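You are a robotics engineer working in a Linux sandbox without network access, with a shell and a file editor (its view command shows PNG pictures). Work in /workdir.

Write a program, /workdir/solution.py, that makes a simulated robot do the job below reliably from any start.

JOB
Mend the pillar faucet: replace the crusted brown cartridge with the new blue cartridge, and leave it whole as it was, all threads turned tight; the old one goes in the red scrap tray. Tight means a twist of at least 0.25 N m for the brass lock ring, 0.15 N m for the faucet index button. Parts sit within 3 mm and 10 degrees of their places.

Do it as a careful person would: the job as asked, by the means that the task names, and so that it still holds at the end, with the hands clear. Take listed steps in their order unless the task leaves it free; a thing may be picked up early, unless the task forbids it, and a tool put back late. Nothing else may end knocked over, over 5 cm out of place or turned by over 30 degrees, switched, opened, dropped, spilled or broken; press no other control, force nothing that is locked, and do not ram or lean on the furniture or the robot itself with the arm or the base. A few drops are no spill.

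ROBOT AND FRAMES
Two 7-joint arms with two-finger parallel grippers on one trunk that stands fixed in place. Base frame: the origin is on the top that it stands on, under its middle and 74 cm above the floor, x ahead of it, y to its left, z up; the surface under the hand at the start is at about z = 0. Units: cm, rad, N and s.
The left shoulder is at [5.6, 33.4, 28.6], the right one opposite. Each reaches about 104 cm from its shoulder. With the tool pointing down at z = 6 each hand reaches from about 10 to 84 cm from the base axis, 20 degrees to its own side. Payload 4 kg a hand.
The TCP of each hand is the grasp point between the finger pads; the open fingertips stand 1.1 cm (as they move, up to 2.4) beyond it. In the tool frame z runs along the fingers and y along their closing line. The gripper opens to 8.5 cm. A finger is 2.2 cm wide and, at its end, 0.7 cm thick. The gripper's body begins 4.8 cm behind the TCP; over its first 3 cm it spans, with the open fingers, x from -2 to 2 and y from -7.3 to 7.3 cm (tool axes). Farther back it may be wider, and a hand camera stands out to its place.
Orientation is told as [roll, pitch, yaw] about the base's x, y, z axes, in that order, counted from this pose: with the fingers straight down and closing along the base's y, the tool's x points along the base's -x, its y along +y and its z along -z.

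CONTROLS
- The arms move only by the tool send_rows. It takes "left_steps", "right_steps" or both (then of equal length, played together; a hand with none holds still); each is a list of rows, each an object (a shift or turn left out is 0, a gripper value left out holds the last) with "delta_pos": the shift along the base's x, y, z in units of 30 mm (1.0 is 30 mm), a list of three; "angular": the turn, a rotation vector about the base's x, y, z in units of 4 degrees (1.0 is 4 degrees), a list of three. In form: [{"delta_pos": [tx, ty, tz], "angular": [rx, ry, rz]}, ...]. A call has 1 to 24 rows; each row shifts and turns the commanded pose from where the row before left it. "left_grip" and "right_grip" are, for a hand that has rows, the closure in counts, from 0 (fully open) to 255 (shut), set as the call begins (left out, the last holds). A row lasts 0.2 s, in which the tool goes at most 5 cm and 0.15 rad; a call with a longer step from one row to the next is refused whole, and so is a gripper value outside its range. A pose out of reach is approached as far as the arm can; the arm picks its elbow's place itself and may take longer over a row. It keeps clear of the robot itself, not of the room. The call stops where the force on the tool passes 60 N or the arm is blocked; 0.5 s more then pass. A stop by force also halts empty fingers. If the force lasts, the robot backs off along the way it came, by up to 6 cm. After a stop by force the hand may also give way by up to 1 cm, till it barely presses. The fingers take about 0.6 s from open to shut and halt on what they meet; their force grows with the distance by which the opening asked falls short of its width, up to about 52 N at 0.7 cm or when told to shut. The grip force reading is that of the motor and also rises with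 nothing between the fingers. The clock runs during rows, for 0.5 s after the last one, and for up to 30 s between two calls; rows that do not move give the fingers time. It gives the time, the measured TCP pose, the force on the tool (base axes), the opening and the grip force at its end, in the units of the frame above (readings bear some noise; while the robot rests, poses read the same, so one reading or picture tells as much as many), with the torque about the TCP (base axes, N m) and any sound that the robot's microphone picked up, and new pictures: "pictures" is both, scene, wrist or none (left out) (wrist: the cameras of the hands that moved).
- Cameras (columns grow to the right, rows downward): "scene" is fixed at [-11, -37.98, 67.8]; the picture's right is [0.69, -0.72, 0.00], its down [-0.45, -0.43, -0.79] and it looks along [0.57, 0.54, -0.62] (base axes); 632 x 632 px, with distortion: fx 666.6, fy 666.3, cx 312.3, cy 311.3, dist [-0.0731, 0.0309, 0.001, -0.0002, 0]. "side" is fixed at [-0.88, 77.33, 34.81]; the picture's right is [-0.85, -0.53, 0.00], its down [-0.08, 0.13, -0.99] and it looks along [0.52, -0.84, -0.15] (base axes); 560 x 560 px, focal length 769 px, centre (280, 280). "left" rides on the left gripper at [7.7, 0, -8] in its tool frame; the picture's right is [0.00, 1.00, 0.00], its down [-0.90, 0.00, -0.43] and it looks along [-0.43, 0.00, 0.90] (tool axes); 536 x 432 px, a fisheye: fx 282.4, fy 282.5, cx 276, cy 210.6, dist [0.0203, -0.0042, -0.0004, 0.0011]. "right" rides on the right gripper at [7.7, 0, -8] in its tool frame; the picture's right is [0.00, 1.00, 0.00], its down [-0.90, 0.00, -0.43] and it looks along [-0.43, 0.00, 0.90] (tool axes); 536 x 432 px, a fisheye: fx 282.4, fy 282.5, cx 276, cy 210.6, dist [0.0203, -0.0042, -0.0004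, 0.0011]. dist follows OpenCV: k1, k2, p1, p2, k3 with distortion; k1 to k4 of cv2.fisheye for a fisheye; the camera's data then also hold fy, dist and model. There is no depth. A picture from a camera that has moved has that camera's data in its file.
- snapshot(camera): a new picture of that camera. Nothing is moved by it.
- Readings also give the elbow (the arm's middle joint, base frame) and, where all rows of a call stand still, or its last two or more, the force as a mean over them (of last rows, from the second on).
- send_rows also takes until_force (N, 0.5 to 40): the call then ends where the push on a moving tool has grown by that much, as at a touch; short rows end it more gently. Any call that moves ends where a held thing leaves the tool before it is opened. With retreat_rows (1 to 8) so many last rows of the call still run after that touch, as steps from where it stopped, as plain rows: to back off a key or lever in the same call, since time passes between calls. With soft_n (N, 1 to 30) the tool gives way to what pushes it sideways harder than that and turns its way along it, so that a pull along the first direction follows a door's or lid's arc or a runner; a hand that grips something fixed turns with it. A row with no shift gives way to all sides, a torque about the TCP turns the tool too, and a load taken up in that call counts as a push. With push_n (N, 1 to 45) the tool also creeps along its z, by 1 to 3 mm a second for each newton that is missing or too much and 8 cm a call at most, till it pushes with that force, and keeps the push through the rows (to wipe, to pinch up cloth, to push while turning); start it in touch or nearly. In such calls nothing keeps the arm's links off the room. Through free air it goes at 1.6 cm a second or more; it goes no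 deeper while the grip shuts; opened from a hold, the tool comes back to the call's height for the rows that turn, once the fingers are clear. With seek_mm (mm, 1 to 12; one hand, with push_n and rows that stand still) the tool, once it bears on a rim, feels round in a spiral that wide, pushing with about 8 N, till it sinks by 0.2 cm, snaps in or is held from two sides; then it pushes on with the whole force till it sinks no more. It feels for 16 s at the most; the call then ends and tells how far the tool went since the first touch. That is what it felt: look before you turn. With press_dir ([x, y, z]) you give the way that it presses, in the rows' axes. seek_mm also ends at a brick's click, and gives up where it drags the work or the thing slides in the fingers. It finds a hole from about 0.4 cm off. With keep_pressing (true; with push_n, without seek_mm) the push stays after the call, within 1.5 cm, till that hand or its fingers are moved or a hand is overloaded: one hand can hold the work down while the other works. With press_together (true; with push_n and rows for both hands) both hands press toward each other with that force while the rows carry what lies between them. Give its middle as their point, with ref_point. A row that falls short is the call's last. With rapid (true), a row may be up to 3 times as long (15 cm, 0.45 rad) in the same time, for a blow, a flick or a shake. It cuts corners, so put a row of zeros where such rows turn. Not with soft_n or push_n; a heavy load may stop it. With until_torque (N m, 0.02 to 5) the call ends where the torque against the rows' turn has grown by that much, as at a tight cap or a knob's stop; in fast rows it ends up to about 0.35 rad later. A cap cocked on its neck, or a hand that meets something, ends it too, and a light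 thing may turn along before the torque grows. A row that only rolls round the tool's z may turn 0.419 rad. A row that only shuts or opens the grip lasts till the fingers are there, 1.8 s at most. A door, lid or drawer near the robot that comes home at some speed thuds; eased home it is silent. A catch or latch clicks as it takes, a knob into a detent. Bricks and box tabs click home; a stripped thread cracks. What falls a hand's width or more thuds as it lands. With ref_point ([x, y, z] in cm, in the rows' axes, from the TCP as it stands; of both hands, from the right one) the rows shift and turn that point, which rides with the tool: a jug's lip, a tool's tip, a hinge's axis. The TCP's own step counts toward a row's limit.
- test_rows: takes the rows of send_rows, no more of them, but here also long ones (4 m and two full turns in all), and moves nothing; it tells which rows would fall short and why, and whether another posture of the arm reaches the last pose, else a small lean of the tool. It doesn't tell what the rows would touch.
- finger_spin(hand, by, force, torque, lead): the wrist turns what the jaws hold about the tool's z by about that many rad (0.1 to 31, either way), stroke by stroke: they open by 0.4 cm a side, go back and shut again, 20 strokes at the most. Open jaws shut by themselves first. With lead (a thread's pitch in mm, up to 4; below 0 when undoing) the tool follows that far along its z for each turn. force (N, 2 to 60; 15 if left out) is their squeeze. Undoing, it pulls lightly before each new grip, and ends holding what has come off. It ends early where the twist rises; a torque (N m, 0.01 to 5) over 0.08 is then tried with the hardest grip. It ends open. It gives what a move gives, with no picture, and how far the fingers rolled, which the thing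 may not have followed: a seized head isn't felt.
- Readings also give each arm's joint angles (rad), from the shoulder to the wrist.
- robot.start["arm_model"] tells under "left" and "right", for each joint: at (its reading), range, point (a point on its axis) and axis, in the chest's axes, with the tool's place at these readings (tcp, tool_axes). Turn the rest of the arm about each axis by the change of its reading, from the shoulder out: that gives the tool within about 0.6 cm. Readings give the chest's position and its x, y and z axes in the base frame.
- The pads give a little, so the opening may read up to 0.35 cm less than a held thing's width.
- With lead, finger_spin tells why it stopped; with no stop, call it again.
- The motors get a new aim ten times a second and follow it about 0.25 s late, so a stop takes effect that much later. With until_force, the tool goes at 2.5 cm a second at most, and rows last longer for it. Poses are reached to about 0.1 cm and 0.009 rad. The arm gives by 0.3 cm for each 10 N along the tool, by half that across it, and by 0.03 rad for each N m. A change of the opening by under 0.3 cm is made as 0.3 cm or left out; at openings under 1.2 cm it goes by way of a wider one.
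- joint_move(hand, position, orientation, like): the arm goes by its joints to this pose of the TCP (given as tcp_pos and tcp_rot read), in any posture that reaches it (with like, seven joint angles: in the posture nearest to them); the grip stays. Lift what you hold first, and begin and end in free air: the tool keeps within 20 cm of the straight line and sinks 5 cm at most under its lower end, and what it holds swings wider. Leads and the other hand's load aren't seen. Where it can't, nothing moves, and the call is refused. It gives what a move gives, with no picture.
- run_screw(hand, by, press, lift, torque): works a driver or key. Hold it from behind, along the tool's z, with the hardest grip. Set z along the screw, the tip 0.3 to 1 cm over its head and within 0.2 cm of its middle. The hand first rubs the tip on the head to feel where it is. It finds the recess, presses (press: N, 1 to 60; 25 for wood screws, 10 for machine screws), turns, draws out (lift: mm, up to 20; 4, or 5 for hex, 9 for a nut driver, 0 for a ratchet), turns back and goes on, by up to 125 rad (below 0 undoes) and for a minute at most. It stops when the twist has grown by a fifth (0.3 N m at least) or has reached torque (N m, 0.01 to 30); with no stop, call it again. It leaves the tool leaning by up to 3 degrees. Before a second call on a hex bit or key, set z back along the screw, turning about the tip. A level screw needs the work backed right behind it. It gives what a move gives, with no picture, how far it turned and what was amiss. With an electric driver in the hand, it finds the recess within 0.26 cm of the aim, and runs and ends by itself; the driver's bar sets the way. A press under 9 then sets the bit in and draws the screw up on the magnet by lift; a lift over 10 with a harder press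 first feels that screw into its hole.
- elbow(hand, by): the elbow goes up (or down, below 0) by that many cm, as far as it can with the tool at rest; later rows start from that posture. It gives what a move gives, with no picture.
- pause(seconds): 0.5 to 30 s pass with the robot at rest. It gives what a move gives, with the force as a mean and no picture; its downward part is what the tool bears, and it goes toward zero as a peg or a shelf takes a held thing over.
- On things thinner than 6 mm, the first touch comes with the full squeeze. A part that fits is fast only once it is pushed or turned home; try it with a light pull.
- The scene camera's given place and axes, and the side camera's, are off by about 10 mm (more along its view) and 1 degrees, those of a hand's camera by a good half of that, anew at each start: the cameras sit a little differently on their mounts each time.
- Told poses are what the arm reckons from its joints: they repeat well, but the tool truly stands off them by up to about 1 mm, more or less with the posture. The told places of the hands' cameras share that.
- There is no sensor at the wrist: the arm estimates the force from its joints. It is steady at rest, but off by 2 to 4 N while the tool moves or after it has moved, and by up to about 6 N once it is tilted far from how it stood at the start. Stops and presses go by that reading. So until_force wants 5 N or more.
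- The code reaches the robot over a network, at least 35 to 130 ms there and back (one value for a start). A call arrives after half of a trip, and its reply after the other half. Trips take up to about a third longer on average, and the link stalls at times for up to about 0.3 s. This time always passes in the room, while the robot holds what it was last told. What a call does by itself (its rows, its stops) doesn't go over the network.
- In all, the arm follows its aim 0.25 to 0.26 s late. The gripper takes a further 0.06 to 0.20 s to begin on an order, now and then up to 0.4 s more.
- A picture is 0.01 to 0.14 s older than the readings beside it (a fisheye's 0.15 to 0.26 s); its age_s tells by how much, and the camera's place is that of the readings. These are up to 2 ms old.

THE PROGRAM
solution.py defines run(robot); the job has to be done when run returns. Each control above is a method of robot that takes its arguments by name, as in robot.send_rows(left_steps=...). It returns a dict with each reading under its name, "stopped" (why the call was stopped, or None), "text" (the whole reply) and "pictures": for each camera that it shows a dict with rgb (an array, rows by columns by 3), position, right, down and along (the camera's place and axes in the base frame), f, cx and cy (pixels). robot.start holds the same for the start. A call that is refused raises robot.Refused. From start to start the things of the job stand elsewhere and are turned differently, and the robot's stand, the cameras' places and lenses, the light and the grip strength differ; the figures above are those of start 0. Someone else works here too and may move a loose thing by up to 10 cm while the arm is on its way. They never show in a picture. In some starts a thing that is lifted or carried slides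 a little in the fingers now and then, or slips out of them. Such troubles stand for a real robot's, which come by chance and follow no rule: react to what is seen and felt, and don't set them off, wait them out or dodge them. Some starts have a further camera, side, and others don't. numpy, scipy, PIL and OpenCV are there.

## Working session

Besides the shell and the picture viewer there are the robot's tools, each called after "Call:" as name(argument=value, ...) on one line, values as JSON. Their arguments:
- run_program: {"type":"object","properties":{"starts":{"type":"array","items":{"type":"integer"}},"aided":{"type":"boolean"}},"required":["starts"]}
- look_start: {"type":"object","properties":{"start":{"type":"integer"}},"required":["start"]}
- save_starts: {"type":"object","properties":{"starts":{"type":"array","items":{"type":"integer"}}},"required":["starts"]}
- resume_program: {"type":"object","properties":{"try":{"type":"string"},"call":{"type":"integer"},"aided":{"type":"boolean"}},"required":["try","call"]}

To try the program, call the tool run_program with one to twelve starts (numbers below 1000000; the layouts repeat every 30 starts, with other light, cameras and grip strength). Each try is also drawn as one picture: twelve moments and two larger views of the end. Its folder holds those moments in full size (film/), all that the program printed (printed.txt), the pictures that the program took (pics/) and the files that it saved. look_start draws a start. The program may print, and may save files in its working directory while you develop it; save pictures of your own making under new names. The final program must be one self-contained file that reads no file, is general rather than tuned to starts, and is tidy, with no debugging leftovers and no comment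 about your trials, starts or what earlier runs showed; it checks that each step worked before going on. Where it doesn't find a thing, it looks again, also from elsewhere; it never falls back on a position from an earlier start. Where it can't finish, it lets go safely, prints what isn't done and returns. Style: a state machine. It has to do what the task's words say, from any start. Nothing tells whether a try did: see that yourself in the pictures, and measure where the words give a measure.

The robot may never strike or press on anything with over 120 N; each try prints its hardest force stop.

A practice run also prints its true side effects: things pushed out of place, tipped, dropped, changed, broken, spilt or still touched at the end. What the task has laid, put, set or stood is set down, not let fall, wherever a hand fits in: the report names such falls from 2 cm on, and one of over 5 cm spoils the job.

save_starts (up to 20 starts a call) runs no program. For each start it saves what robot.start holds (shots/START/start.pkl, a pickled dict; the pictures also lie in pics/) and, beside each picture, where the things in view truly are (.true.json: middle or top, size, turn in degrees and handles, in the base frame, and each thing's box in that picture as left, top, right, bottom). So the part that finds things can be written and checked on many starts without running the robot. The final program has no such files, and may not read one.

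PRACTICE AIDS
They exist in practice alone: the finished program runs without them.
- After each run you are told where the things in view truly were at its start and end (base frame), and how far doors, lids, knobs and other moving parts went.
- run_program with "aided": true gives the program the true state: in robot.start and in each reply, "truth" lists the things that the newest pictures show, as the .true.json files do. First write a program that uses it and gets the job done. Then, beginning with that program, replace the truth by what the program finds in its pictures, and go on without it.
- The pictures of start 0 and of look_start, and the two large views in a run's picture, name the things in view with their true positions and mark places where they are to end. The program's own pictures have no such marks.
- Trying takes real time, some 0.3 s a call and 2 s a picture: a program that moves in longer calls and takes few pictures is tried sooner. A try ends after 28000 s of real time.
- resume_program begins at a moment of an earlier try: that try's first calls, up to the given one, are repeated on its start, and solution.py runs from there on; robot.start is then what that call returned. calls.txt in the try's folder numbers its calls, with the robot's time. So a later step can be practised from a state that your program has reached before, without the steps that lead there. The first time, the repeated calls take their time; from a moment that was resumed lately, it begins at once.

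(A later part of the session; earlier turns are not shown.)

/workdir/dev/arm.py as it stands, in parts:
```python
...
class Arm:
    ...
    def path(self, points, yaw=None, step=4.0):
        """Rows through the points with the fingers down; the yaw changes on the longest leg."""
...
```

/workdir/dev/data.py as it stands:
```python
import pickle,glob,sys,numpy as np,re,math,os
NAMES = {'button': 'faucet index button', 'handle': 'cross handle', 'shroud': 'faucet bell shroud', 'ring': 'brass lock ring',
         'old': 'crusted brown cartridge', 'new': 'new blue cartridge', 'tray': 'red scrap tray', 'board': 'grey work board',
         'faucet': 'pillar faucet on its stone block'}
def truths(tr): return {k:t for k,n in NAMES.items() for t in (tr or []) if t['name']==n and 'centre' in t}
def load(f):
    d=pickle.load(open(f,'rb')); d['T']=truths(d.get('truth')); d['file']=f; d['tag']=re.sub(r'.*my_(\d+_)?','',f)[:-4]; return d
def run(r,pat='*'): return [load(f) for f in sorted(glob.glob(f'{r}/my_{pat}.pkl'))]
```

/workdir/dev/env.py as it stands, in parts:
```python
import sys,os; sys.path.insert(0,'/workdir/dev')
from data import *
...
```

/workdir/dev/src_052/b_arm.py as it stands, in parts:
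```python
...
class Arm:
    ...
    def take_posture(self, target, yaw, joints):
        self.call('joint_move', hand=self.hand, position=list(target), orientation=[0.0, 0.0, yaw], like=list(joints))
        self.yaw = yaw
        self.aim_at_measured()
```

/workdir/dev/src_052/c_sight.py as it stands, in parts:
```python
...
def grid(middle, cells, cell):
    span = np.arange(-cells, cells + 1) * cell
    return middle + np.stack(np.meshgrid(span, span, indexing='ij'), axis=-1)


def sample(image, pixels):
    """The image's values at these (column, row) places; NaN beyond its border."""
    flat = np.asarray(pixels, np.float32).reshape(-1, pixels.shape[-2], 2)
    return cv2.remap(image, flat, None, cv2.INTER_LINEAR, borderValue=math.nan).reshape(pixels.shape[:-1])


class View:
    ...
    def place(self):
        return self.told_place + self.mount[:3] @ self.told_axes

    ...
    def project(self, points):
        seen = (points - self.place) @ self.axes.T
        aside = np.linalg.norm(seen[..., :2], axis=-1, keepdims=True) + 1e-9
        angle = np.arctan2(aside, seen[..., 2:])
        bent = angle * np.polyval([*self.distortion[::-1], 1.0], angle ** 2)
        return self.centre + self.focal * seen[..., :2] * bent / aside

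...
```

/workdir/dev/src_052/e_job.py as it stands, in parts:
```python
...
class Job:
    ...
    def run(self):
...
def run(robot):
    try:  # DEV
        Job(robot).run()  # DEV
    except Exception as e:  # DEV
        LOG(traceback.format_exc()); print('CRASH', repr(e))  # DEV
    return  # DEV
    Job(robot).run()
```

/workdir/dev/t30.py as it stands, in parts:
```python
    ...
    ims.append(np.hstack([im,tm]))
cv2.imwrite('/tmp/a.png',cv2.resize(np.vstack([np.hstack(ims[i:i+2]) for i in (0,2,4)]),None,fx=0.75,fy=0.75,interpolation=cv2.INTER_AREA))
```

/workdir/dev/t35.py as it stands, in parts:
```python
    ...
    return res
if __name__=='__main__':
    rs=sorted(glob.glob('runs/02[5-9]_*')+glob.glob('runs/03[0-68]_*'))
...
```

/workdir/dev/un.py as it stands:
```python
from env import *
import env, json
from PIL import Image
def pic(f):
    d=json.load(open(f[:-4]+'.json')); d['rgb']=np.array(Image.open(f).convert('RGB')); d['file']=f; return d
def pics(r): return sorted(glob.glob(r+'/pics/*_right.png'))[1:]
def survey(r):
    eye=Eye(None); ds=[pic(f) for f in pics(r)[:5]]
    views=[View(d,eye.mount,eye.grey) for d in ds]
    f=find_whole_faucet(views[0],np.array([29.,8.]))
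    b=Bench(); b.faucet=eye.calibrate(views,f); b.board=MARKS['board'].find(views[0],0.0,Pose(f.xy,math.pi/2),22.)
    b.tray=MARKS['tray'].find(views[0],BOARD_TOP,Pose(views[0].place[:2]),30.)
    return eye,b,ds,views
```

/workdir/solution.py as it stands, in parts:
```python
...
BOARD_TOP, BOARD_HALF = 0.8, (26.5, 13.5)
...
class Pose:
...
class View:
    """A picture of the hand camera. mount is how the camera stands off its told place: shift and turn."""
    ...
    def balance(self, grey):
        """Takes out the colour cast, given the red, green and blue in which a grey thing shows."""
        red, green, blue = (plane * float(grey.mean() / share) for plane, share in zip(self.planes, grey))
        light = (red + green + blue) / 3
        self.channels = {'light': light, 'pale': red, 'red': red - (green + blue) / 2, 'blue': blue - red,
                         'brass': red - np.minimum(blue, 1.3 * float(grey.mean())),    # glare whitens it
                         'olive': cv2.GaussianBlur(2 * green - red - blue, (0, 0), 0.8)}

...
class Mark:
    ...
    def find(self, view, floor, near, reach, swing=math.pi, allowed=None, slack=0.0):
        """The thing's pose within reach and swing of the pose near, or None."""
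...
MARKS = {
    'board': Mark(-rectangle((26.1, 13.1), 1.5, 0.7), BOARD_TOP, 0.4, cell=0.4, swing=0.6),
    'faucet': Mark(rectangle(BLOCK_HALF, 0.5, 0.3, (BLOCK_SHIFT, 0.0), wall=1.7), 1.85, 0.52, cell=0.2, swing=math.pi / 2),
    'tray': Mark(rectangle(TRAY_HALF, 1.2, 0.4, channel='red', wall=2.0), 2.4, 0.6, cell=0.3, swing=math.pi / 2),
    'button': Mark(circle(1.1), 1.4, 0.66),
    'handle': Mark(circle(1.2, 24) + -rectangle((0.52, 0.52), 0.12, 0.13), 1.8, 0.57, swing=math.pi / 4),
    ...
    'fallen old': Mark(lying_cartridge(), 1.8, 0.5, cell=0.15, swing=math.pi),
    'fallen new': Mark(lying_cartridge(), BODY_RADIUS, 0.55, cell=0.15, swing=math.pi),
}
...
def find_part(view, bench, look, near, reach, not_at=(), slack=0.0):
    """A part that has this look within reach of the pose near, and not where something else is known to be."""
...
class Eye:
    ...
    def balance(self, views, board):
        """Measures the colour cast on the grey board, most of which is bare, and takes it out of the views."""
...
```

Call:
run_program(starts=[137,138,139,140,141,142,143,144,145,146,147,148])

```text
start 137: the program ran to its end; ended at 840 s after 458 calls; force stops 0; side effects: none; picture: runs/052_start137/film.png
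truly, at the start (base frame, cm): pillar faucet on its stone block middle [35.0, 3.7, 5.4], turned -84.0 degrees; new blue cartridge middle [25.8, 21.6, 4.8], turned -31.0 degrees; cross handle middle [35.2, 1.7, 12.8], turned -84.0 degrees; faucet bell shroud middle [35.2, 1.7, 10.3], turned -84.0 degrees; faucet index button middle [35.2, 1.7, 14.4], turned -84.0 degrees; red scrap tray top [26.4, -12.2, 1.2], turned -97.0 degrees; faucet leaflet middle [59.9, 11.0, 13.3], turned -90.0 degrees; left sliding door middle [80.0, 17.0, 29.5], slid to 51.9 (shut 0.0, open 51.9); grey work board middle [32.0, 4.2, 0.4], turned -97.0 degrees; red scrap tray middle [26.4, -12.2, 2.0], turned -97.0 degrees
truly, at the end (base frame, cm): pillar faucet on its stone block middle [35.1, 3.6, 5.4], turned -84.0 degrees; new blue cartridge middle [35.3, 1.7, 10.7], turned -85.0 degrees; cross handle middle [35.3, 1.6, 12.8], turned -84.0 degrees; faucet bell shroud middle [35.3, 1.7, 10.3], turned -84.0 degrees; faucet index button middle [35.3, 1.7, 14.4], turned -76.0 degrees; crusted brown cartridge middle [26.3, -12.2, 5.2], turned -100.0 degrees; red scrap tray top [26.4, -12.2, 1.2], turned -97.0 degrees; grey work board middle [32.1, 4.2, 0.4], turned -97.0 degrees; red scrap tray middle [26.4, -12.2, 2.0], turned -97.0 degrees; faucet leaflet middle [59.9, 11.0, 13.3], turned -90.0 degrees
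truly, parts that move: left sliding door slides from 0 (shut) to 519 (open) mm: 519 at the start, 519 to 519 on the way, 519 at the end

start 138: the program ran to its end; ended at 1103 s after 609 calls; force stops 0; side effects: none; picture: runs/052_start138/film.png
truly, at the start (base frame, cm): pillar faucet on its stone block middle [31.4, 8.3, 5.4], turned -82.0 degrees; new blue cartridge middle [26.5, 31.2, 4.8], turned 10.0 degrees; cross handle middle [31.7, 6.3, 12.8], turned -82.0 degrees; faucet bell shroud middle [31.7, 6.3, 10.3], turned -82.0 degrees; faucet index button middle [31.7, 6.3, 14.4], turned -82.0 degrees; red scrap tray top [28.9, -8.5, 1.2], turned -93.0 degrees; faucet leaflet middle [60.6, 15.1, 13.3], turned -94.0 degrees; red scrap tray middle [28.9, -8.5, 2.0], turned -93.0 degrees; grey work board middle [33.2, 8.4, 0.4], turned -93.0 degrees; left sliding door middle [80.0, 17.0, 29.5], slid to 51.9 (shut 0.0, open 51.9)
truly, at the end (base frame, cm): pillar faucet on its stone block middle [31.5, 8.4, 5.4], turned -82.0 degrees; new blue cartridge middle [31.7, 6.4, 10.7], turned -83.0 degrees; cross handle middle [31.7, 6.4, 12.8], turned -83.0 degrees; faucet bell shroud middle [31.7, 6.4, 10.3], turned -78.0 degrees; faucet index button middle [31.7, 6.4, 14.4], turned 136.0 degrees; crusted brown cartridge middle [28.9, -8.2, 5.2], turned -99.0 degrees; red scrap tray top [28.9, -8.3, 1.2], turned -93.0 degrees; grey work board middle [33.2, 8.5, 0.4], turned -93.0 degrees; red scrap tray middle [28.9, -8.3, 2.0], turned -93.0 degrees; faucet leaflet middle [60.6, 15.1, 13.3], turned -94.0 degrees
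truly, parts that move: left sliding door slides from 0 (shut) to 519 (open) mm: 519 at the start, 519 to 519 on the way, 519 at the end

start 139: the program ran to its end; ended at 922 s after 513 calls; force stops 0; side effects: none; picture: runs/052_start139/film.png
truly, at the start (base frame, cm): pillar faucet on its stone block middle [23.2, 8.8, 5.4], turned -89.0 degrees; new blue cartridge middle [31.2, 30.3, 4.8], turned 24.0 degrees; cross handle middle [23.2, 6.8, 12.8], turned -89.0 degrees; faucet bell shroud middle [23.2, 6.8, 10.3], turned -89.0 degrees; faucet index button middle [23.2, 6.8, 14.4], turned -89.0 degrees; red scrap tray top [23.5, -8.4, 1.2], turned -94.0 degrees; faucet leaflet middle [55.9, 6.9, 13.3], turned -91.0 degrees; red scrap tray middle [23.5, -8.4, 2.0], turned -94.0 degrees; left sliding door middle [75.0, 12.0, 29.5], slid to 51.9 (shut 0.0, open 51.9); grey work board middle [28.1, 8.3, 0.4], turned -94.0 degrees
truly, at the end (base frame, cm): pillar faucet on its stone block middle [23.2, 8.9, 5.4], turned -89.0 degrees; new blue cartridge middle [23.3, 6.9, 10.7], turned -89.0 degrees; cross handle middle [23.2, 6.8, 12.8], turned -90.0 degrees; faucet bell shroud middle [23.2, 6.9, 10.3], turned -90.0 degrees; faucet index button middle [23.2, 6.9, 14.4], turned -92.0 degrees; crusted brown cartridge middle [23.5, -8.2, 5.2], turned -105.0 degrees; red scrap tray top [23.5, -8.3, 1.2], turned -94.0 degrees; grey work board middle [28.1, 8.4, 0.4], turned -94.0 degrees; red scrap tray middle [23.5, -8.3, 2.0], turned -94.0 degrees; faucet leaflet middle [55.9, 6.9, 13.3], turned -91.0 degrees
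truly, parts that move: left sliding door slides from 0 (shut) to 519 (open) mm: 519 at the start, 519 to 519 on the way, 519 at the end

start 140: the program ran to its end; ended at 903 s after 491 calls; force stops 0; side effects: none; picture: runs/052_start140/film.png
truly, at the start (base frame, cm): pillar faucet on its stone block middle [28.1, 9.8, 5.4], turned -68.0 degrees; new blue cartridge middle [16.3, 10.2, 4.8], turned -96.0 degrees; cross handle middle [28.8, 7.9, 12.8], turned -68.0 degrees; faucet bell shroud middle [28.8, 7.9, 10.3], turned -68.0 degrees; faucet index button middle [28.8, 7.9, 14.4], turned -68.0 degrees; red scrap tray top [25.1, -7.8, 1.2], turned -86.0 degrees; faucet leaflet middle [55.0, 20.7, 13.3], turned -91.0 degrees; left sliding door middle [75.0, 22.0, 29.5], slid to 51.9 (shut 0.0, open 51.9); red scrap tray middle [25.1, -7.8, 2.0], turned -86.0 degrees; grey work board middle [27.3, 9.4, 0.4], turned -86.0 degrees
truly, at the end (base frame, cm): pillar faucet on its stone block middle [28.1, 9.7, 5.4], turned -69.0 degrees; new blue cartridge middle [28.8, 7.8, 10.7], turned -70.0 degrees; cross handle middle [28.8, 7.8, 12.8], turned -69.0 degrees; faucet bell shroud middle [28.8, 7.8, 10.3], turned -67.0 degrees; faucet index button middle [28.8, 7.8, 14.4], turned -66.0 degrees; crusted brown cartridge middle [25.1, -7.7, 5.2], turned -83.0 degrees; red scrap tray top [25.1, -7.8, 1.2], turned -86.0 degrees; grey work board middle [27.3, 9.5, 0.4], turned -86.0 degrees; red scrap tray middle [25.1, -7.8, 2.0], turned -86.0 degrees; faucet leaflet middle [55.0, 20.7, 13.3], turned -91.0 degrees
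truly, parts that move: left sliding door slides from 0 (shut) to 519 (open) mm: 519 at the start, 519 to 519 on the way, 519 at the end

start 141: the program ran to its end; ended at 995 s after 576 calls; force stops 0; side effects: none; picture: runs/052_start141/film.png
truly, at the start (base frame, cm): pillar faucet on its stone block middle [27.5, 9.0, 5.4], turned -110.0 degrees; new blue cartridge middle [15.7, 19.7, 4.8], turned 165.0 degrees; cross handle middle [26.8, 7.2, 12.8], turned -110.0 degrees; faucet bell shroud middle [26.8, 7.2, 10.3], turned -110.0 degrees; faucet index button middle [26.8, 7.2, 14.4], turned -110.0 degrees; red scrap tray top [24.4, -7.2, 1.2], turned -90.0 degrees; faucet leaflet middle [55.6, 2.3, 13.3], turned -94.0 degrees; red scrap tray middle [24.4, -7.2, 2.0], turned -90.0 degrees; left sliding door middle [75.0, 12.0, 29.5], slid to 51.9 (shut 0.0, open 51.9); grey work board middle [28.0, 9.7, 0.4], turned -90.0 degrees
truly, at the end (base frame, cm): pillar faucet on its stone block middle [27.5, 9.0, 5.4], turned -111.0 degrees; new blue cartridge middle [26.8, 7.1, 10.7], turned -112.0 degrees; cross handle middle [26.7, 7.1, 12.8], turned -112.0 degrees; faucet bell shroud middle [26.7, 7.1, 10.3], turned -105.0 degrees; faucet index button middle [26.7, 7.1, 14.4], turned -108.0 degrees; crusted brown cartridge middle [24.3, -7.2, 5.2], turned -125.0 degrees; red scrap tray top [24.4, -7.2, 1.2], turned -90.0 degrees; grey work board middle [28.1, 9.8, 0.4], turned -90.0 degrees; red scrap tray middle [24.4, -7.2, 2.0], turned -90.0 degrees; faucet leaflet middle [55.6, 2.3, 13.3], turned -94.0 degrees
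truly, parts that move: left sliding door slides from 0 (shut) to 519 (open) mm: 519 at the start, 519 to 519 on the way, 519 at the end

start 142: the program ran to its end; ended at 840 s after 461 calls; force stops 0; side effects: none; picture: runs/052_start142/film.png
truly, at the start (base frame, cm): pillar faucet on its stone block middle [26.4, 1.2, 5.4], turned -97.0 degrees; new blue cartridge middle [25.3, 17.7, 4.8], turned -12.0 degrees; cross handle middle [26.2, -0.7, 12.8], turned -97.0 degrees; faucet bell shroud middle [26.2, -0.7, 10.3], turned -97.0 degrees; faucet index button middle [26.2, -0.7, 14.4], turned -97.0 degrees; red scrap tray top [23.9, -18.1, 1.2], turned -91.0 degrees; faucet leaflet middle [55.0, -2.5, 13.3], turned -94.0 degrees; red scrap tray middle [23.9, -18.1, 2.0], turned -91.0 degrees; grey work board middle [27.6, -1.1, 0.4], turned -91.0 degrees; left sliding door middle [75.0, 2.0, 29.5], slid to 51.9 (shut 0.0, open 51.9)
truly, at the end (base frame, cm): pillar faucet on its stone block middle [26.6, 1.1, 5.4], turned -96.0 degrees; new blue cartridge middle [26.5, -0.9, 10.7], turned -97.0 degrees; cross handle middle [26.5, -0.9, 12.8], turned -96.0 degrees; faucet bell shroud middle [26.4, -0.9, 10.3], turned -96.0 degrees; faucet index button middle [26.4, -0.9, 14.4], turned -101.0 degrees; crusted brown cartridge middle [25.5, -16.7, 5.2], turned -113.0 degrees; red scrap tray top [23.9, -18.1, 1.2], turned -91.0 degrees; grey work board middle [27.7, -1.1, 0.4], turned -91.0 degrees; red scrap tray middle [23.9, -18.1, 2.0], turned -91.0 degrees; faucet leaflet middle [55.0, -2.5, 13.3], turned -94.0 degrees
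truly, parts that move: left sliding door slides from 0 (shut) to 519 (open) mm: 519 at the start, 519 to 519 on the way, 519 at the end

start 143: the program ran to its end; ended at 811 s after 455 calls; force stops 0; side effects: none; picture: runs/052_start143/film.png
truly, at the start (base frame, cm): pillar faucet on its stone block middle [32.3, 7.3, 5.4], turned -89.0 degrees; new blue cartridge middle [21.1, 22.4, 4.8], turned -101.0 degrees; cross handle middle [32.3, 5.3, 12.8], turned -89.0 degrees; faucet bell shroud middle [32.3, 5.3, 10.3], turned -89.0 degrees; faucet index button middle [32.3, 5.3, 14.4], turned -89.0 degrees; red scrap tray top [29.4, -8.5, 1.2], turned -91.0 degrees; red scrap tray middle [29.4, -8.5, 2.0], turned -91.0 degrees; faucet leaflet middle [59.4, 6.1, 13.3], turned -91.0 degrees; grey work board middle [33.2, 8.4, 0.4], turned -91.0 degrees; left sliding door middle [80.0, 17.0, 29.5], slid to 51.9 (shut 0.0, open 51.9)
truly, at the end (base frame, cm): pillar faucet on its stone block middle [32.4, 7.2, 5.4], turned -89.0 degrees; new blue cartridge middle [32.4, 5.2, 10.7], turned -89.0 degrees; cross handle middle [32.4, 5.2, 12.8], turned -88.0 degrees; faucet bell shroud middle [32.4, 5.2, 10.3], turned -89.0 degrees; faucet index button middle [32.4, 5.2, 14.4], turned -88.0 degrees; crusted brown cartridge middle [29.5, -8.5, 5.2], turned -104.0 degrees; red scrap tray top [29.5, -8.5, 1.2], turned -91.0 degrees; grey work board middle [33.3, 8.4, 0.4], turned -91.0 degrees; red scrap tray middle [29.5, -8.5, 2.0], turned -91.0 degrees; faucet leaflet middle [59.4, 6.1, 13.3], turned -91.0 degrees
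truly, parts that move: left sliding door slides from 0 (shut) to 519 (open) mm: 519 at the start, 519 to 519 on the way, 519 at the end

start 144: the program ran to its end; ended at 812 s after 462 calls; force stops 0; side effects: none; picture: runs/052_start144/film.png
truly, at the start (base frame, cm): pillar faucet on its stone block middle [31.8, 9.5, 5.4], turned -101.0 degrees; new blue cartridge middle [20.2, 14.6, 4.8], turned -133.0 degrees; cross handle middle [31.4, 7.6, 12.8], turned -101.0 degrees; faucet bell shroud middle [31.4, 7.6, 10.3], turned -101.0 degrees; faucet index button middle [31.4, 7.6, 14.4], turned -101.0 degrees; red scrap tray top [26.3, -6.6, 1.2], turned -96.0 degrees; faucet leaflet middle [60.6, 8.4, 13.3], turned -89.0 degrees; red scrap tray middle [26.3, -6.6, 2.0], turned -96.0 degrees; grey work board middle [31.6, 10.0, 0.4], turned -96.0 degrees
truly, at the end (base frame, cm): pillar faucet on its stone block middle [31.8, 9.5, 5.4], turned -101.0 degrees; new blue cartridge middle [31.5, 7.6, 10.7], turned -102.0 degrees; cross handle middle [31.4, 7.5, 12.8], turned -102.0 degrees; faucet bell shroud middle [31.4, 7.5, 10.3], turned -98.0 degrees; faucet index button middle [31.4, 7.5, 14.4], turned -103.0 degrees; crusted brown cartridge middle [26.1, -6.5, 5.2], turned -117.0 degrees; red scrap tray top [26.3, -6.6, 1.2], turned -96.0 degrees; grey work board middle [31.6, 10.0, 0.4], turned -96.0 degrees; red scrap tray middle [26.3, -6.6, 2.0], turned -96.0 degrees; faucet leaflet middle [60.6, 8.4, 13.3], turned -89.0 degrees
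truly, parts that move: left sliding door slides from 0 (shut) to 519 (open) mm: 519 at the start, 519 to 519 on the way, 519 at the end

start 145: the program ran to its end; ended at 1047 s after 589 calls; force stops 0; side effects: none; picture: runs/052_start145/film.png
truly, at the start (base frame, cm): pillar faucet on its stone block middle [32.4, 6.9, 5.4], turned -78.0 degrees; new blue cartridge middle [21.5, 22.8, 4.8], turned -174.0 degrees; cross handle middle [32.8, 4.9, 12.8], turned -78.0 degrees; faucet bell shroud middle [32.8, 4.9, 10.3], turned -78.0 degrees; faucet index button middle [32.8, 4.9, 14.4], turned -78.0 degrees; red scrap tray top [30.0, -10.4, 1.2], turned -85.0 degrees; faucet leaflet middle [59.9, 21.4, 13.3], turned -90.0 degrees; grey work board middle [32.0, 6.9, 0.4], turned -85.0 degrees; red scrap tray middle [30.0, -10.4, 2.0], turned -85.0 degrees; left sliding door middle [80.0, 17.0, 29.5], slid to 51.9 (shut 0.0, open 51.9)
truly, at the end (base frame, cm): pillar faucet on its stone block middle [32.4, 6.8, 5.4], turned -79.0 degrees; new blue cartridge middle [32.9, 4.8, 10.7], turned -79.0 degrees; cross handle middle [32.8, 4.8, 12.8], turned -79.0 degrees; faucet bell shroud middle [32.8, 4.8, 10.3], turned -78.0 degrees; faucet index button middle [32.8, 4.8, 14.4], turned -75.0 degrees; crusted brown cartridge middle [29.9, -10.3, 5.2], turned -94.0 degrees; red scrap tray top [30.0, -10.4, 1.2], turned -85.0 degrees; grey work board middle [32.0, 6.9, 0.4], turned -85.0 degrees; red scrap tray middle [30.0, -10.4, 2.0], turned -85.0 degrees; faucet leaflet middle [59.9, 21.4, 13.3], turned -90.0 degrees
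truly, parts that move: left sliding door slides from 0 (shut) to 519 (open) mm: 519 at the start, 519 to 519 on the way, 519 at the end

start 146: the program ran to its end; ended at 897 s after 498 calls; force stops 0; side effects: none; picture: runs/052_start146/film.png
truly, at the start (base frame, cm): pillar faucet on its stone block middle [29.5, 9.5, 5.4], turned -86.0 degrees; new blue cartridge middle [15.2, 12.3, 4.8], turned 160.0 degrees; cross handle middle [29.6, 7.5, 12.8], turned -86.0 degrees; faucet bell shroud middle [29.6, 7.5, 10.3], turned -86.0 degrees; faucet index button middle [29.6, 7.5, 14.4], turned -86.0 degrees; red scrap tray top [23.8, -8.4, 1.2], turned -92.0 degrees; faucet leaflet middle [55.4, 4.3, 13.3], turned -88.0 degrees; red scrap tray middle [23.8, -8.4, 2.0], turned -92.0 degrees; grey work board middle [27.8, 8.5, 0.4], turned -92.0 degrees; left sliding door middle [75.0, 12.0, 29.5], slid to 51.9 (shut 0.0, open 51.9)
truly, at the end (base frame, cm): pillar faucet on its stone block middle [29.5, 9.6, 5.4], turned -86.0 degrees; new blue cartridge middle [29.6, 7.6, 10.7], turned -86.0 degrees; cross handle middle [29.6, 7.7, 12.8], turned -86.0 degrees; faucet bell shroud middle [29.6, 7.6, 10.3], turned -87.0 degrees; faucet index button middle [29.6, 7.6, 14.4], turned -92.0 degrees; crusted brown cartridge middle [23.8, -8.2, 5.2], turned -102.0 degrees; red scrap tray top [23.9, -8.3, 1.2], turned -92.0 degrees; grey work board middle [27.8, 8.6, 0.4], turned -92.0 degrees; red scrap tray middle [23.9, -8.3, 2.0], turned -92.0 degrees; faucet leaflet middle [55.4, 4.3, 13.3], turned -88.0 degrees
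truly, parts that move: left sliding door slides from 0 (shut) to 519 (open) mm: 519 at the start, 519 to 519 on the way, 519 at the end

start 147: the program ran to its end; ended at 867 s after 490 calls; force stops 0; side effects: none; picture: runs/052_start147/film.png
truly, at the start (base frame, cm): pillar faucet on its stone block middle [27.3, 6.7, 5.4], turned -95.0 degrees; new blue cartridge middle [24.4, 22.0, 4.8], turned 11.0 degrees; cross handle middle [27.1, 4.7, 12.8], turned -95.0 degrees; faucet bell shroud middle [27.1, 4.7, 10.3], turned -95.0 degrees; faucet index button middle [27.1, 4.7, 14.4], turned -95.0 degrees; red scrap tray top [24.4, -9.1, 1.2], turned -93.0 degrees; red scrap tray middle [24.4, -9.1, 2.0], turned -93.0 degrees; faucet leaflet middle [55.7, 6.4, 13.3], turned -88.0 degrees; grey work board middle [28.8, 7.7, 0.4], turned -93.0 degrees; left sliding door middle [75.0, 12.0, 29.5], slid to 51.9 (shut 0.0, open 51.9)
truly, at the end (base frame, cm): pillar faucet on its stone block middle [27.3, 6.7, 5.4], turned -96.0 degrees; new blue cartridge middle [27.1, 4.8, 10.7], turned -96.0 degrees; cross handle middle [27.1, 4.8, 12.8], turned -96.0 degrees; faucet bell shroud middle [27.0, 4.7, 10.3], turned -97.0 degrees; faucet index button middle [27.0, 4.7, 14.4], turned -108.0 degrees; crusted brown cartridge middle [24.3, -9.1, 5.2], turned -110.0 degrees; red scrap tray top [24.4, -9.0, 1.2], turned -93.0 degrees; grey work board middle [28.8, 7.8, 0.4], turned -93.0 degrees; red scrap tray middle [24.4, -9.0, 2.0], turned -93.0 degrees; faucet leaflet middle [55.7, 6.4, 13.3], turned -88.0 degrees
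truly, parts that move: left sliding door slides from 0 (shut) to 519 (open) mm: 519 at the start, 519 to 519 on the way, 519 at the end

start 148: the program ran to its end; ended at 813 s after 462 calls; force stops 0; side effects: none; picture: runs/052_start148/film.png
truly, at the start (base frame, cm): pillar faucet on its stone block middle [35.3, 4.0, 5.4], turned -91.0 degrees; new blue cartridge middle [22.8, 19.1, 4.8], turned -111.0 degrees; cross handle middle [35.3, 2.0, 12.8], turned -91.0 degrees; faucet bell shroud middle [35.3, 2.0, 10.3], turned -91.0 degrees; faucet index button middle [35.3, 2.0, 14.4], turned -91.0 degrees; red scrap tray top [31.2, -14.4, 1.2], turned -89.0 degrees; faucet leaflet middle [60.7, 2.3, 13.3], turned -87.0 degrees; red scrap tray middle [31.2, -14.4, 2.0], turned -89.0 degrees; grey work board middle [34.4, 2.6, 0.4], turned -89.0 degrees; left sliding door middle [80.0, 12.0, 29.5], slid to 51.9 (shut 0.0, open 51.9)
truly, at the end (base frame, cm): pillar faucet on its stone block middle [35.3, 3.8, 5.4], turned -92.0 degrees; new blue cartridge middle [35.3, 1.9, 10.7], turned -92.0 degrees; cross handle middle [35.2, 1.8, 12.8], turned -92.0 degrees; faucet bell shroud middle [35.2, 1.8, 10.3], turned -92.0 degrees; faucet index button middle [35.2, 1.8, 14.4], turned -106.0 degrees; crusted brown cartridge middle [31.1, -14.5, 5.2], turned -107.0 degrees; red scrap tray top [31.1, -14.5, 1.2], turned -89.0 degrees; grey work board middle [34.3, 2.5, 0.4], turned -89.0 degrees; faucet leaflet middle [60.7, 2.3, 13.3], turned -87.0 degrees; red scrap tray middle [31.1, -14.5, 2.0], turned -89.0 degrees
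truly, parts that move: left sliding door slides from 0 (shut) to 519 (open) mm: 519 at the start, 519 to 519 on the way, 519 at the end
```

```bash
cd /workdir; cmp solution.py runs/052_start137/solution.py && echo "solution = run 052"; cp solution.py dev/final_052.py; [ -d dev/src_052 ] || cp -r src dev/src_052; for s in runs/052_start*; do echo "$s printed: $(wc -c < $s/printed.txt) bytes, pics $(ls $s/pics/*_right.png | wc -l)"; done; cat dev/yaws.py; cat dev/yaws2.py
cat > /tmp/t2.py <<'E'
import sys; sys.path.insert(0,'dev')
from un import *
r='runs/049_start130'
eye,b,ds,views=survey(r)
eye.balance(views,b.board)
v=View(pic(r+'/pics/159_right.png'),eye.mount,eye.grey)
rng=np.random.default_rng(0); out=[]
for i in range(200):
    near=Pose(np.array([29.8,-7.42])+rng.normal(0,0.1,2),-1.506+rng.normal(0,0.02))
    out.append(MARKS['tray'].find(v,BOARD_TOP,near,12.0,swing=0.7).xy)
print('tray range',np.min(out,0),np.max(out,0))
r='runs/049_start133'
eye,b,ds,views=survey(r); eye.balance(views,b.board)
print(find_part(View(pic(r+'/pics/316_right.png'),eye.mount,eye.grey),b,'fallen new',Pose(np.array([14.45,15.97]),1.9),0.8))
E
python3 /tmp/t2.py
```

```text
solution = run 052
runs/052_start137 printed: 0 bytes, pics 41
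runs/052_start138 printed: 0 bytes, pics 57
runs/052_start139 printed: 0 bytes, pics 45
runs/052_start140 printed: 0 bytes, pics 46
runs/052_start141 printed: 0 bytes, pics 52
runs/052_start142 printed: 0 bytes, pics 41
runs/052_start143 printed: 0 bytes, pics 41
runs/052_start144 printed: 0 bytes, pics 41
runs/052_start145 printed: 0 bytes, pics 47
runs/052_start146 printed: 0 bytes, pics 45
runs/052_start147 printed: 0 bytes, pics 41
runs/052_start148 printed: 0 bytes, pics 41
import glob,re,sys,math
w=lambda a:(a+180)%360-180
for r in sorted(sys.argv[1:]):
    L=open(r+'/my_log.txt').read().split('\n'); st=''; T={}; o={}; done={}
    for l in L:
        if l.startswith('=='):
            if st: o[st]=dict(T)
            st=l[3:]
        g=re.match(r'\s+T (.*) \[(.*)\] (\S+) tilt (\S+)',l)
        if g: T[g[1].split()[-1]]=float(g[3]); 
        if g and st.startswith('put_away') and g[1].split()[-1]==st[9:] and ('lift',st[9:]) not in o: o['lift',st[9:]]=float(g[3])
        g=re.match(r'\s+twist (\w+) (\S+)',l)
        if g: o['tw',g[1]]=float(g[2])
    s=r[5:]
    for k in ('ring','button'):
        if 'fasten_'+k in o:
            f=o['fasten_'+k]['block']; a=o['place_'+k][k]; b=o['fasten_'+k][k]
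            s+=f"  {k}: placed {w(a-f):5.0f} end {w(b-f):5.0f} diff {w(b-a):5.0f} tw {o['tw',k]:.2f}"
    print(s)
import glob,re,sys,math
w=lambda a:(a+180)%360-180
full={'ring':'brass lock ring','button':'faucet index button'}
for r in sorted(sys.argv[1:]):
    L=open(r+'/my_log.txt').read().split('\n'); s=r[5:].ljust(12)
    for k in ('button','ring'):
        st=''; part=None; hand=None; held=False; errs=[]; seen=set(); f0=None
        for l in L:
            if l.startswith('=='): st=l[3:]
            g=re.match(r'\s+T (.*) \[(.*)\] (\S+) tilt (\S+)',l)
            if g and 'block' in g[1] and part is None: f0=float(g[3])
            if st=='take_off_'+k and part is None: part=f0
            if g and g[1]==full[k] and part is not None and st.endswith(k) and not st.startswith('take'): errs.append(f'{st[:3]}{w(float(g[3])-part):+.0f}')
            g=re.search(r'\] r .*rot=\[\S+ \S+ (\S+)\].* w=(\S+) gf=(\S+) j7=(\S+)',l)
            if g:
                y=math.degrees(float(g[1])); m=re.search(r'\] w=(\S+) o=',l); d=math.degrees(float(m[1])) if m else 0
                if held and hand is not None and part is not None and st.endswith(k): part+=d+w(y-hand-d)
                hand=y; held=float(g[3])>10
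        s+=f' {k}: '+' '.join(errs[:7]).ljust(40)
    print(s)
tray range [29.44675199 -7.50975812] [29.88896518 -7.38459894]
Pose(xy=array([14.3 , 15.82]), yaw=np.float64(1.8497198857634505))
```

View /workdir/runs/052_start138/film.png

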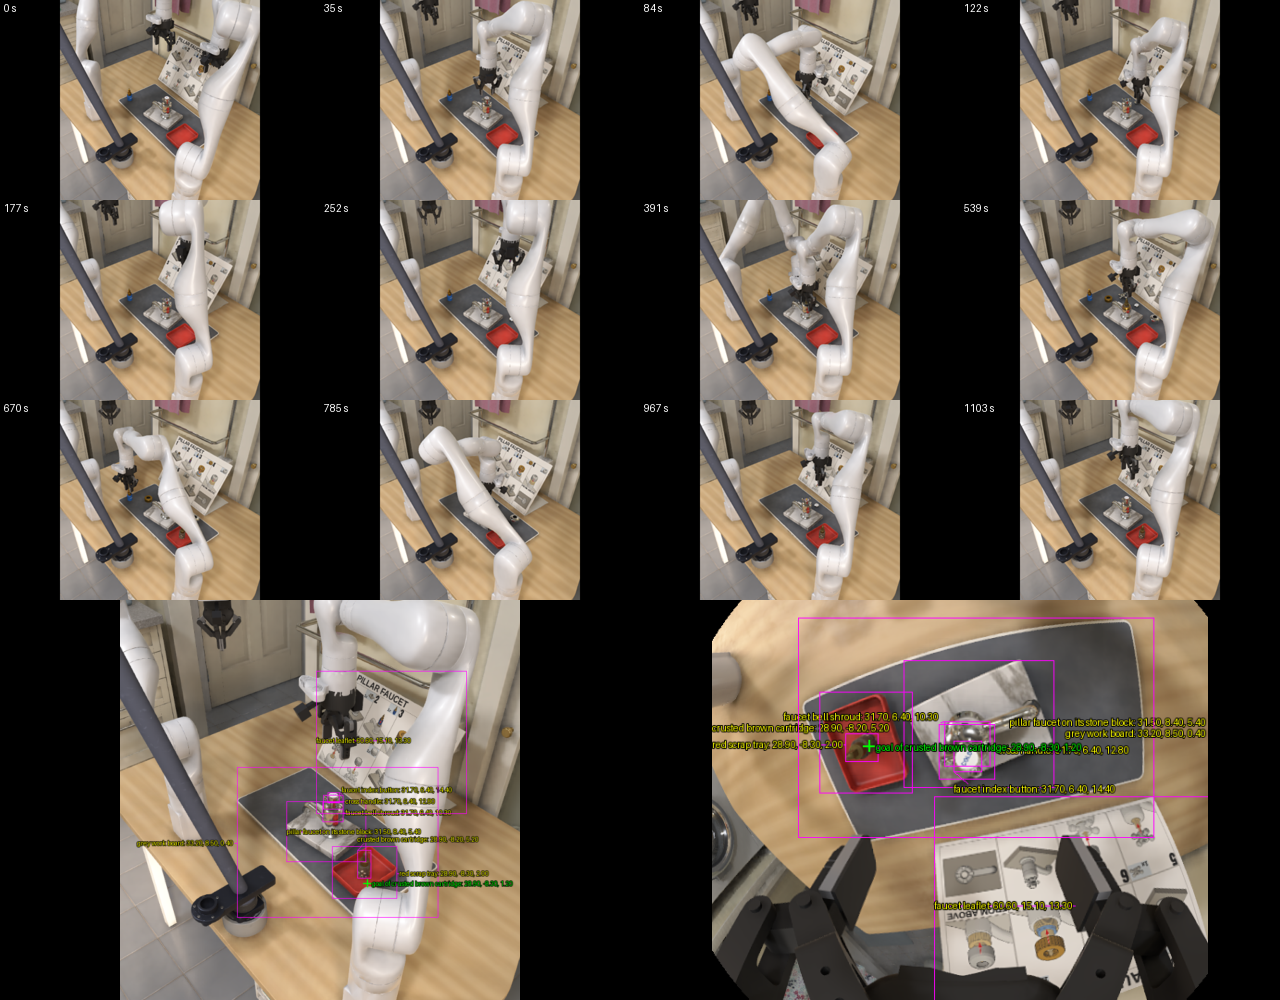

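```bash
cd /workdir && ls -d runs/03[3-9]_* runs/04[0-7]_* | sed 's/runs.//; s/_start.*//' | uniq -c | tr '\n' ' '; python3 dev/yaws.py $(ls runs/03[5689]_*/my_log.txt runs/04[0-2]_*/my_log.txt 2>/dev/null | xargs -n1 dirname) 2>&1 | tail -40; python3 dev/yaws2.py $(ls runs/036_*/my_log.txt | xargs -n1 dirname)
```

```text
     10 033       6 034       8 035      12 036      12 037       3 038       1 039       1 040       1 041       1 042       1 043       1 044       1 045       1 046       1 047 035_start49
035_start50
035_start60
035_start63
035_start68
035_start73
035_start84
035_start88
036_start100  ring: placed    15 end   -37 diff   -52 tw 0.86  button: placed    16 end     4 diff   -12 tw 0.25
036_start101  ring: placed    11 end     4 diff    -7 tw 0.65  button: placed     9 end     1 diff    -8 tw 0.32
036_start90  ring: placed    14 end     5 diff    -9 tw 0.64  button: placed     6 end    -5 diff   -11 tw 0.43
036_start91  ring: placed    12 end     6 diff    -6 tw 0.49  button: placed    11 end     0 diff   -11 tw 0.47
036_start92  ring: placed     9 end     1 diff    -8 tw 0.65  button: placed    -1 end   -10 diff    -9 tw 0.29
036_start93  ring: placed    13 end     5 diff    -8 tw 0.65  button: placed    13 end     2 diff   -11 tw 0.46
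036_start94  ring: placed    16 end     6 diff   -10 tw 0.72  button: placed   -33 end   -37 diff    -4 tw 0.29
036_start95  ring: placed    12 end     2 diff   -10 tw 0.77  button: placed     7 end    -3 diff   -10 tw 0.23
036_start96  ring: placed    11 end     7 diff    -4 tw 0.56  button: placed    14 end     5 diff    -9 tw 0.43
036_start97  ring: placed    12 end     6 diff    -6 tw 0.52  button: placed    12 end    -2 diff   -14 tw 0.31
036_start98  ring: placed    11 end   155 diff   144 tw 0.64  button: placed    12 end     2 diff   -10 tw 0.41
036_start99  ring: placed    14 end     4 diff   -10 tw 0.82  button: placed     3 end    -8 diff   -11 tw 0.33
038_start105  ring: placed    14 end     6 diff    -8 tw 0.46  button: placed     6 end    -2 diff    -8 tw 0.28
038_start109  ring: placed    15 end     9 diff    -6 tw 0.62  button: placed     1 end   -12 diff   -13 tw 0.38
038_start113  ring: placed   -41 end   -53 diff   -12 tw 0.75  button: placed     1 end    -7 diff    -8 tw 0.30
036_start100 button: put+2 put+2 pla+2 fas+3                  ring: put+2 put+1 pla+2 fas-2                 
036_start101 button: put-1 put-1 pla-1 fas-1                  ring: put+2 put+2 pla+1 fas+3                 
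036_start90  button: put-5 put-5 pla-4 fas+5                  ring: put+2 put+2 pla+3 fas+11                
036_start91  button: put-2 put-2 pla+0 fas+52                 ring: put-1 put-1 pla-0 fas+9                 
036_start92  button: put-12 put-11 pla-12 fas+28              ring: put-2 put-1 pla-1 fas+7                 
036_start93  button: put+2 put+2 pla+2 fas+14                 ring: put+1 put+1 pla+2 fas+7                 
036_start94  button: put-45 put-45 pla-44 fas-25              ring: put+5 put+5 pla+5 fas+21                
036_start95  button: put-3 put-3 pic-4 pla-4 fas+67           ring: put+1 put+1 pla+1 fas+32                
036_start96  button: put+4 put+4 pla+4 fas+43                 ring: put-0 put-0 pla-1 fas+11                
036_start97  button: put-0 put-0 pla+0 fas+38                 ring: put+3 put+3 pic+1 pla+1 fas+5           
036_start98  button: put+0 put+0 pla-0 fas+14                 ring: put-0 put+1 pla+1 fas+15                
036_start99  button: put-8 put-8 pla-8 fas+30                 ring: put+3 put+3 pla+2 fas+7                 
```

```bash
cd /workdir && ls runs/052_start138/pics | grep right.png | tr '\n' ' '; r=$(ls -d runs/036_* | head -1); awk '/== place_button/{p=1} p' $r/my_log.txt | cut -c1-190 | tail -42
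```

```text
000_right.png 008_right.png 012_right.png 017_right.png 022_right.png 027_right.png 031_right.png 083_right.png 090_right.png 094_right.png 097_right.png 102_right.png 106_right.png 111_right.png 117_right.png 164_right.png 167_right.png 170_right.png 175_right.png 179_right.png 183_right.png 188_right.png 194_right.png 204_right.png 212_right.png 216_right.png 228_right.png 236_right.png 240_right.png 266_right.png 273_right.png 278_right.png 320_right.png 328_right.png 334_right.png 357_right.png 364_right.png 368_right.png 372_right.png 377_right.png 383_right.png 389_right.png 394_right.png 400_right.png 411_right.png 436_right.png 441_right.png 452_right.png 529_right.png 533_right.png 542_right.png 563_right.png 568_right.png 577_right.png 588_right.png 593_right.png 602_right.png [831.5] r n=3 d=[0.0 0.0 0.0] w=0.00 o=None: p=[36.44 10.11 16.47] rot=[0.005 -0.002 -1.19] F=[-1.8 -3.4 2.4] Tz=-0.29 w=2.56 gf=45.3 j7=0.642 e=[29 -18 60]
[832.6] r n=24 d=[0.0 0.0 -0.04] w=-1.68 o=None: p=[36.44 10.11 16.47] rot=[0.005 -0.002 -1.288] F=[-0.5 -2.4 0.9] Tz=-0.29 w=2.56 gf=45.0 j7=0.557 e=[29 -18 60]
     | stopped in row 3 (right hand): the torque grew by the amount asked; the commanded pose is now the measured one
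[833.8] r n=3 d=[0.0 0.0 0.0] w=-0.00 o=None: p=[36.44 10.11 16.47] rot=[0.005 -0.002 -1.288] F=[-0.1 -2.3 0.9] Tz=-0.28 w=2.56 gf=44.6 j7=0.559 e=[29 -18 60]
[834.9] r n=3 d=[0.0 0.0 0.0] w=-0.04 o=None: p=[36.44 10.11 16.47] rot=[0.003 -0.002 -1.323] F=[0.0 -0.8 0.7] Tz=-0.16 w=2.56 gf=44.6 j7=0.531 e=[29 -18 60]
[836.1] r n=3 d=[0.0 0.0 0.0] w=-0.04 o=None: p=[36.44 10.11 16.47] rot=[0.004 -0.002 -1.365] F=[0.0 -0.6 0.8] Tz=-0.18 w=2.56 gf=44.5 j7=0.494 e=[29 -18 60]
[837.3] r n=3 d=[0.0 0.0 0.0] w=-0.04 o=None: p=[36.45 10.11 16.47] rot=[0.003 -0.002 -1.405] F=[-1.0 -1.9 -0.3] Tz=-0.13 w=2.56 gf=44.9 j7=0.459 e=[29 -17 61]
[838.5] r n=3 d=[0.0 0.0 0.0] w=-0.04 o=None: p=[36.45 10.12 16.47] rot=[0.004 -0.002 -1.445] F=[-1.3 -0.1 1.6] Tz=0.01 w=2.56 gf=44.7 j7=0.426 e=[28 -17 60]
[839.7] r n=3 d=[0.0 0.0 0.0] w=-0.04 o=None: p=[36.45 10.12 16.47] rot=[0.003 -0.002 -1.484] F=[0.5 -1.7 -0.1] Tz=-0.06 w=2.56 gf=44.2 j7=0.393 e=[28 -17 61]
[840.9] r n=3 d=[0.0 0.0 0.0] w=-0.04 o=None: p=[36.45 10.12 16.46] rot=[0.003 -0.002 -1.52] F=[1.4 -0.8 1.1] Tz=-0.12 w=2.56 gf=45.4 j7=0.361 e=[28 -17 61]
[842.1] r n=3 d=[0.0 0.0 0.0] w=-0.04 o=None: p=[36.45 10.12 16.46] rot=[0.004 -0.002 -1.56] F=[1.2 -0.8 1.2] Tz=-0.14 w=2.56 gf=44.5 j7=0.326 e=[28 -17 61]
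[843.3] r n=3 d=[0.0 0.0 0.0] w=-0.04 o=None: p=[36.45 10.12 16.46] rot=[0.003 -0.002 -1.601] F=[-0.5 -0.3 0.1] Tz=-0.07 w=2.56 gf=44.6 j7=0.291 e=[28 -17 61]
[844.3] r n=1 d=[0.0 0.0 0.0] w=0.00 o=3.65: p=[36.45 10.12 16.46] rot=[0.003 -0.002 -1.602] F=[-0.5 -0.2 0.1] Tz=-0.07 w=3.56 gf=0.2 j7=0.291 e=[28 -17 61]
[845.5] r n=3 d=[0.0 0.0 0.0] w=0.00 o=None: p=[36.45 10.12 16.46] rot=[0.003 -0.002 -1.602] F=[-0.5 -0.3 0.1] Tz=-0.08 w=3.56 gf=0.1 j7=0.291 e=[28 -17 61]
   twist button 0.01
[846.4] r n=2 d=[0.0 0.0 0.0] w=0.42 o=None: p=[36.44 10.11 16.49] rot=[0.005 -0.002 -1.181] F=[-0.4 -2.0 1.5] Tz=-0.21 w=3.56 gf=0.1 j7=0.653 e=[29 -18 60]
[847.6] r n=1 d=[0.0 0.0 0.0] w=0.00 o=0.0: p=[36.44 10.13 16.49] rot=[-0.002 -0.002 -1.183] F=[0.8 -1.5 1.6] Tz=-0.15 w=2.56 gf=45.2 j7=0.656 e=[29 -18 60]
[848.8] r n=3 d=[0.0 0.0 0.0] w=0.00 o=None: p=[36.44 10.12 16.49] rot=[-0.002 -0.002 -1.183] F=[0.7 -1.2 1.6] Tz=-0.16 w=2.56 gf=44.9 j7=0.656 e=[29 -18 60]
[852.2] r n=24 d=[0.0 0.0 -0.04] w=-1.68 o=None: p=[36.48 10.12 16.48] rot=[-0.004 -0.002 -1.801] F=[1.9 -0.8 2.0] Tz=-0.43 w=2.52 gf=45.0 j7=0.133 e=[27 -17 61]
     | stopped in row 10 (right hand): the torque grew by the amount asked; the commanded pose is now the measured one
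[853.4] r n=3 d=[0.0 0.0 0.0] w=0.00 o=None: p=[36.48 10.12 16.48] rot=[-0.004 -0.002 -1.796] F=[2.3 -1.0 2.0] Tz=-0.37 w=2.52 gf=44.7 j7=0.134 e=[27 -17 61]
[854.6] r n=3 d=[0.0 0.0 0.0] w=-0.04 o=None: p=[36.48 10.11 16.47] rot=[-0.005 0.0 -1.822] F=[1.8 -2.0 1.5] Tz=0.11 w=2.52 gf=45.6 j7=0.115 e=[27 -17 61]
[855.8] r n=3 d=[0.0 0.0 0.0] w=-0.04 o=None: p=[36.47 10.12 16.47] rot=[0.0 -0.002 -1.864] F=[1.8 -0.8 1.9] Tz=0.16 w=2.56 gf=45.0 j7=0.073 e=[27 -16 61]
[856.8] r n=1 d=[0.0 0.0 0.0] w=0.00 o=3.65: p=[36.46 10.12 16.47] rot=[0.0 -0.002 -1.873] F=[0.5 -1.6 1.7] Tz=-0.08 w=3.6 gf=0.1 j7=0.066 e=[27 -16 61]
[858.0] r n=3 d=[0.0 0.0 0.0] w=0.00 o=None: p=[36.46 10.12 16.47] rot=[0.0 -0.002 -1.873] F=[0.5 -1.6 1.7] Tz=-0.09 w=3.6 gf=0.0 j7=0.066 e=[27 -16 61]
   twist button 0.25
[859.0] r n=1 d=[0.0 0.0 0.0] w=0.00 o=4.4: p=[36.46 10.12 16.46] rot=[0.0 -0.002 -1.873] F=[0.5 -1.7 1.7] Tz=-0.09 w=4.32 gf=0.0 j7=0.066 e=[27 -16 61]
[859.9] r n=2 d=[0.0 0.0 2.48] w=-0.00 o=None: p=[36.43 10.07 18.93] rot=[0.0 0.0 -1.873] F=[3.3 -1.2 -0.5] Tz=-0.15 w=4.32 gf=0.0 j7=0.079 e=[26 -17 62]
[861.1] r n=1 d=[0.0 0.0 0.0] w=0.00 o=1.4: p=[36.43 10.08 18.93] rot=[0.0 0.0 -1.873] F=[3.2 -1.2 -0.6] Tz=-0.15 w=1.44 gf=0.0 j7=0.079 e=[26 -17 62]
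[864.6] r n=19 d=[0.0 0.0 -2.2] w=-0.00 o=None: p=[36.44 10.1 17.57] rot=[0.0 -0.002 -1.873] F=[-0.5 -1.7 4.3] Tz=-0.06 w=1.44 gf=0.0 j7=0.072 e=[27 -17 62]
     | stopped in row 15 (right hand): the force on the tool changed by as much as was asked; the commanded pose now lies on the row's line, as far along as 
   proud button 0.11
[865.4] r n=1 d=[0.0 0.0 1.93] w=-0.00 o=None: p=[36.45 10.12 19.51] rot=[0.002 0.0 -1.874] F=[-0.3 -1.8 -0.8] Tz=-0.31 w=1.44 gf=0.1 j7=0.082 e=[26 -17 62]
[866.6] r n=3 d=[0.0 0.0 0.0] w=0.00 o=None: p=[36.46 10.12 19.5] rot=[0.0 0.0 -1.873] F=[-0.4 -1.8 -0.8] Tz=-0.33 w=1.44 gf=0.1 j7=0.082 e=[26 -17 62]
   look 46
     T faucet index button [36.4, 10.1, 14.4] -78.0 tilt 0
== finish_None
[868.1] r n=3 d=[0.0 0.0 10.5] w=-0.00 o=None: p=[36.48 10.1 30.05] rot=[0.002 0.0 -1.873] F=[-0.3 -1.4 2.0] Tz=-0.17 w=1.44 gf=0.0 j7=0.129 e=[24 -19 64]
[871.0] r n=12 d=[-0.01 -0.06 0.0] w=1.58 o=8.5: p=[36.44 10.15 30.01] rot=[0.005 0.0 -0.287] F=[-0.3 -1.2 0.9] Tz=-0.31 w=8.41 gf=0.0 j7=1.567 e=[28 -20 62]
[873.0] r elbow: p=[36.46 10.13 30.0] rot=[0.002 0.002 -0.29] F=[-0.5 -2.7 1.5] Tz=-0.28 w=8.41 gf=0.1 j7=1.801 e=[22 -17 64]
[874.2] r n=3 d=[0.0 0.0 0.0] w=0.00 o=None: p=[36.47 10.13 29.96] rot=[0.002 0.002 -0.29] F=[-0.5 -2.7 1.5] Tz=-0.29 w=8.41 gf=0.1 j7=1.801 e=[22 -17 64]
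   look 47
```

```bash
cd /workdir && cat > dev/t36.py <<'E'
"""button faces, unwarped"""
import sys; sys.path.insert(0,'/workdir/dev')
from env import *
def faces(r):
    ds=run(r); out=[]
    if len(ds)<8: return out
    mount=ds[-1]['mount']
    for d in ds:
        if 'button' not in d['T'] or abs(d['R'][2,2])<0.95: continue
        t=d['T']['button']; c=np.array(t['centre'])
        if t['tilt']>4 or np.linalg.norm(c-d['position'])>17 or not (d['tag'].endswith('button')): continue
        v=View(d,mount,np.ones(3)); floor=13.7 if abs(c[2]-14.4)<0.15 else c[2]-0.7
        p=MARKS['button'].find(v,floor,Pose(c[:2]),0.6,slack=0.15)
        if p is None: continue
        g=Pose(p.xy,math.radians(t['yaw'])).place(grid(np.zeros(2),28,0.05))
        im=np.dstack([sample(pl,v.project(np.dstack([g,np.full(g.shape[:2],floor+1.4)]))) for pl in v.planes])
        out.append((d['tag'],d['file'],im))
    return out
if __name__=='__main__':
    from multiprocessing import Pool
    rs=sorted(glob.glob('runs/03[23468]_*'))
    F=dict(zip(rs,Pool(2).map(faces,rs))); pickle.dump(F,open('dev/faces.pkl','wb'))
    rows=[]
    for r in rs[::2][:18]:
        ims=[np.nan_to_num(f[2]).astype(np.uint8)[:,:,::-1] for f in F[r]][:11]
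        ims+= [np.zeros((57,57,3),np.uint8)]*(11-len(ims)); rows.append(np.hstack(ims))
    n=len(rows)//2*2
    cv2.imwrite('/tmp/a.png',cv2.resize(np.hstack([np.vstack(rows[:n//2]),np.vstack(rows[n//2:n])]),None,fx=1.5,fy=1.5,interpolation=cv2.INTER_CUBIC))
    print([f[0] for f in F[rs[-1]]])
E
python3 dev/t36.py
```

```text
['survey_button', 'survey_button', 'survey_button', 'survey_button', 'take_off_button', 'put_away_button', 'put_away_button', 'pick_button', 'place_button', 'fasten_button']
```

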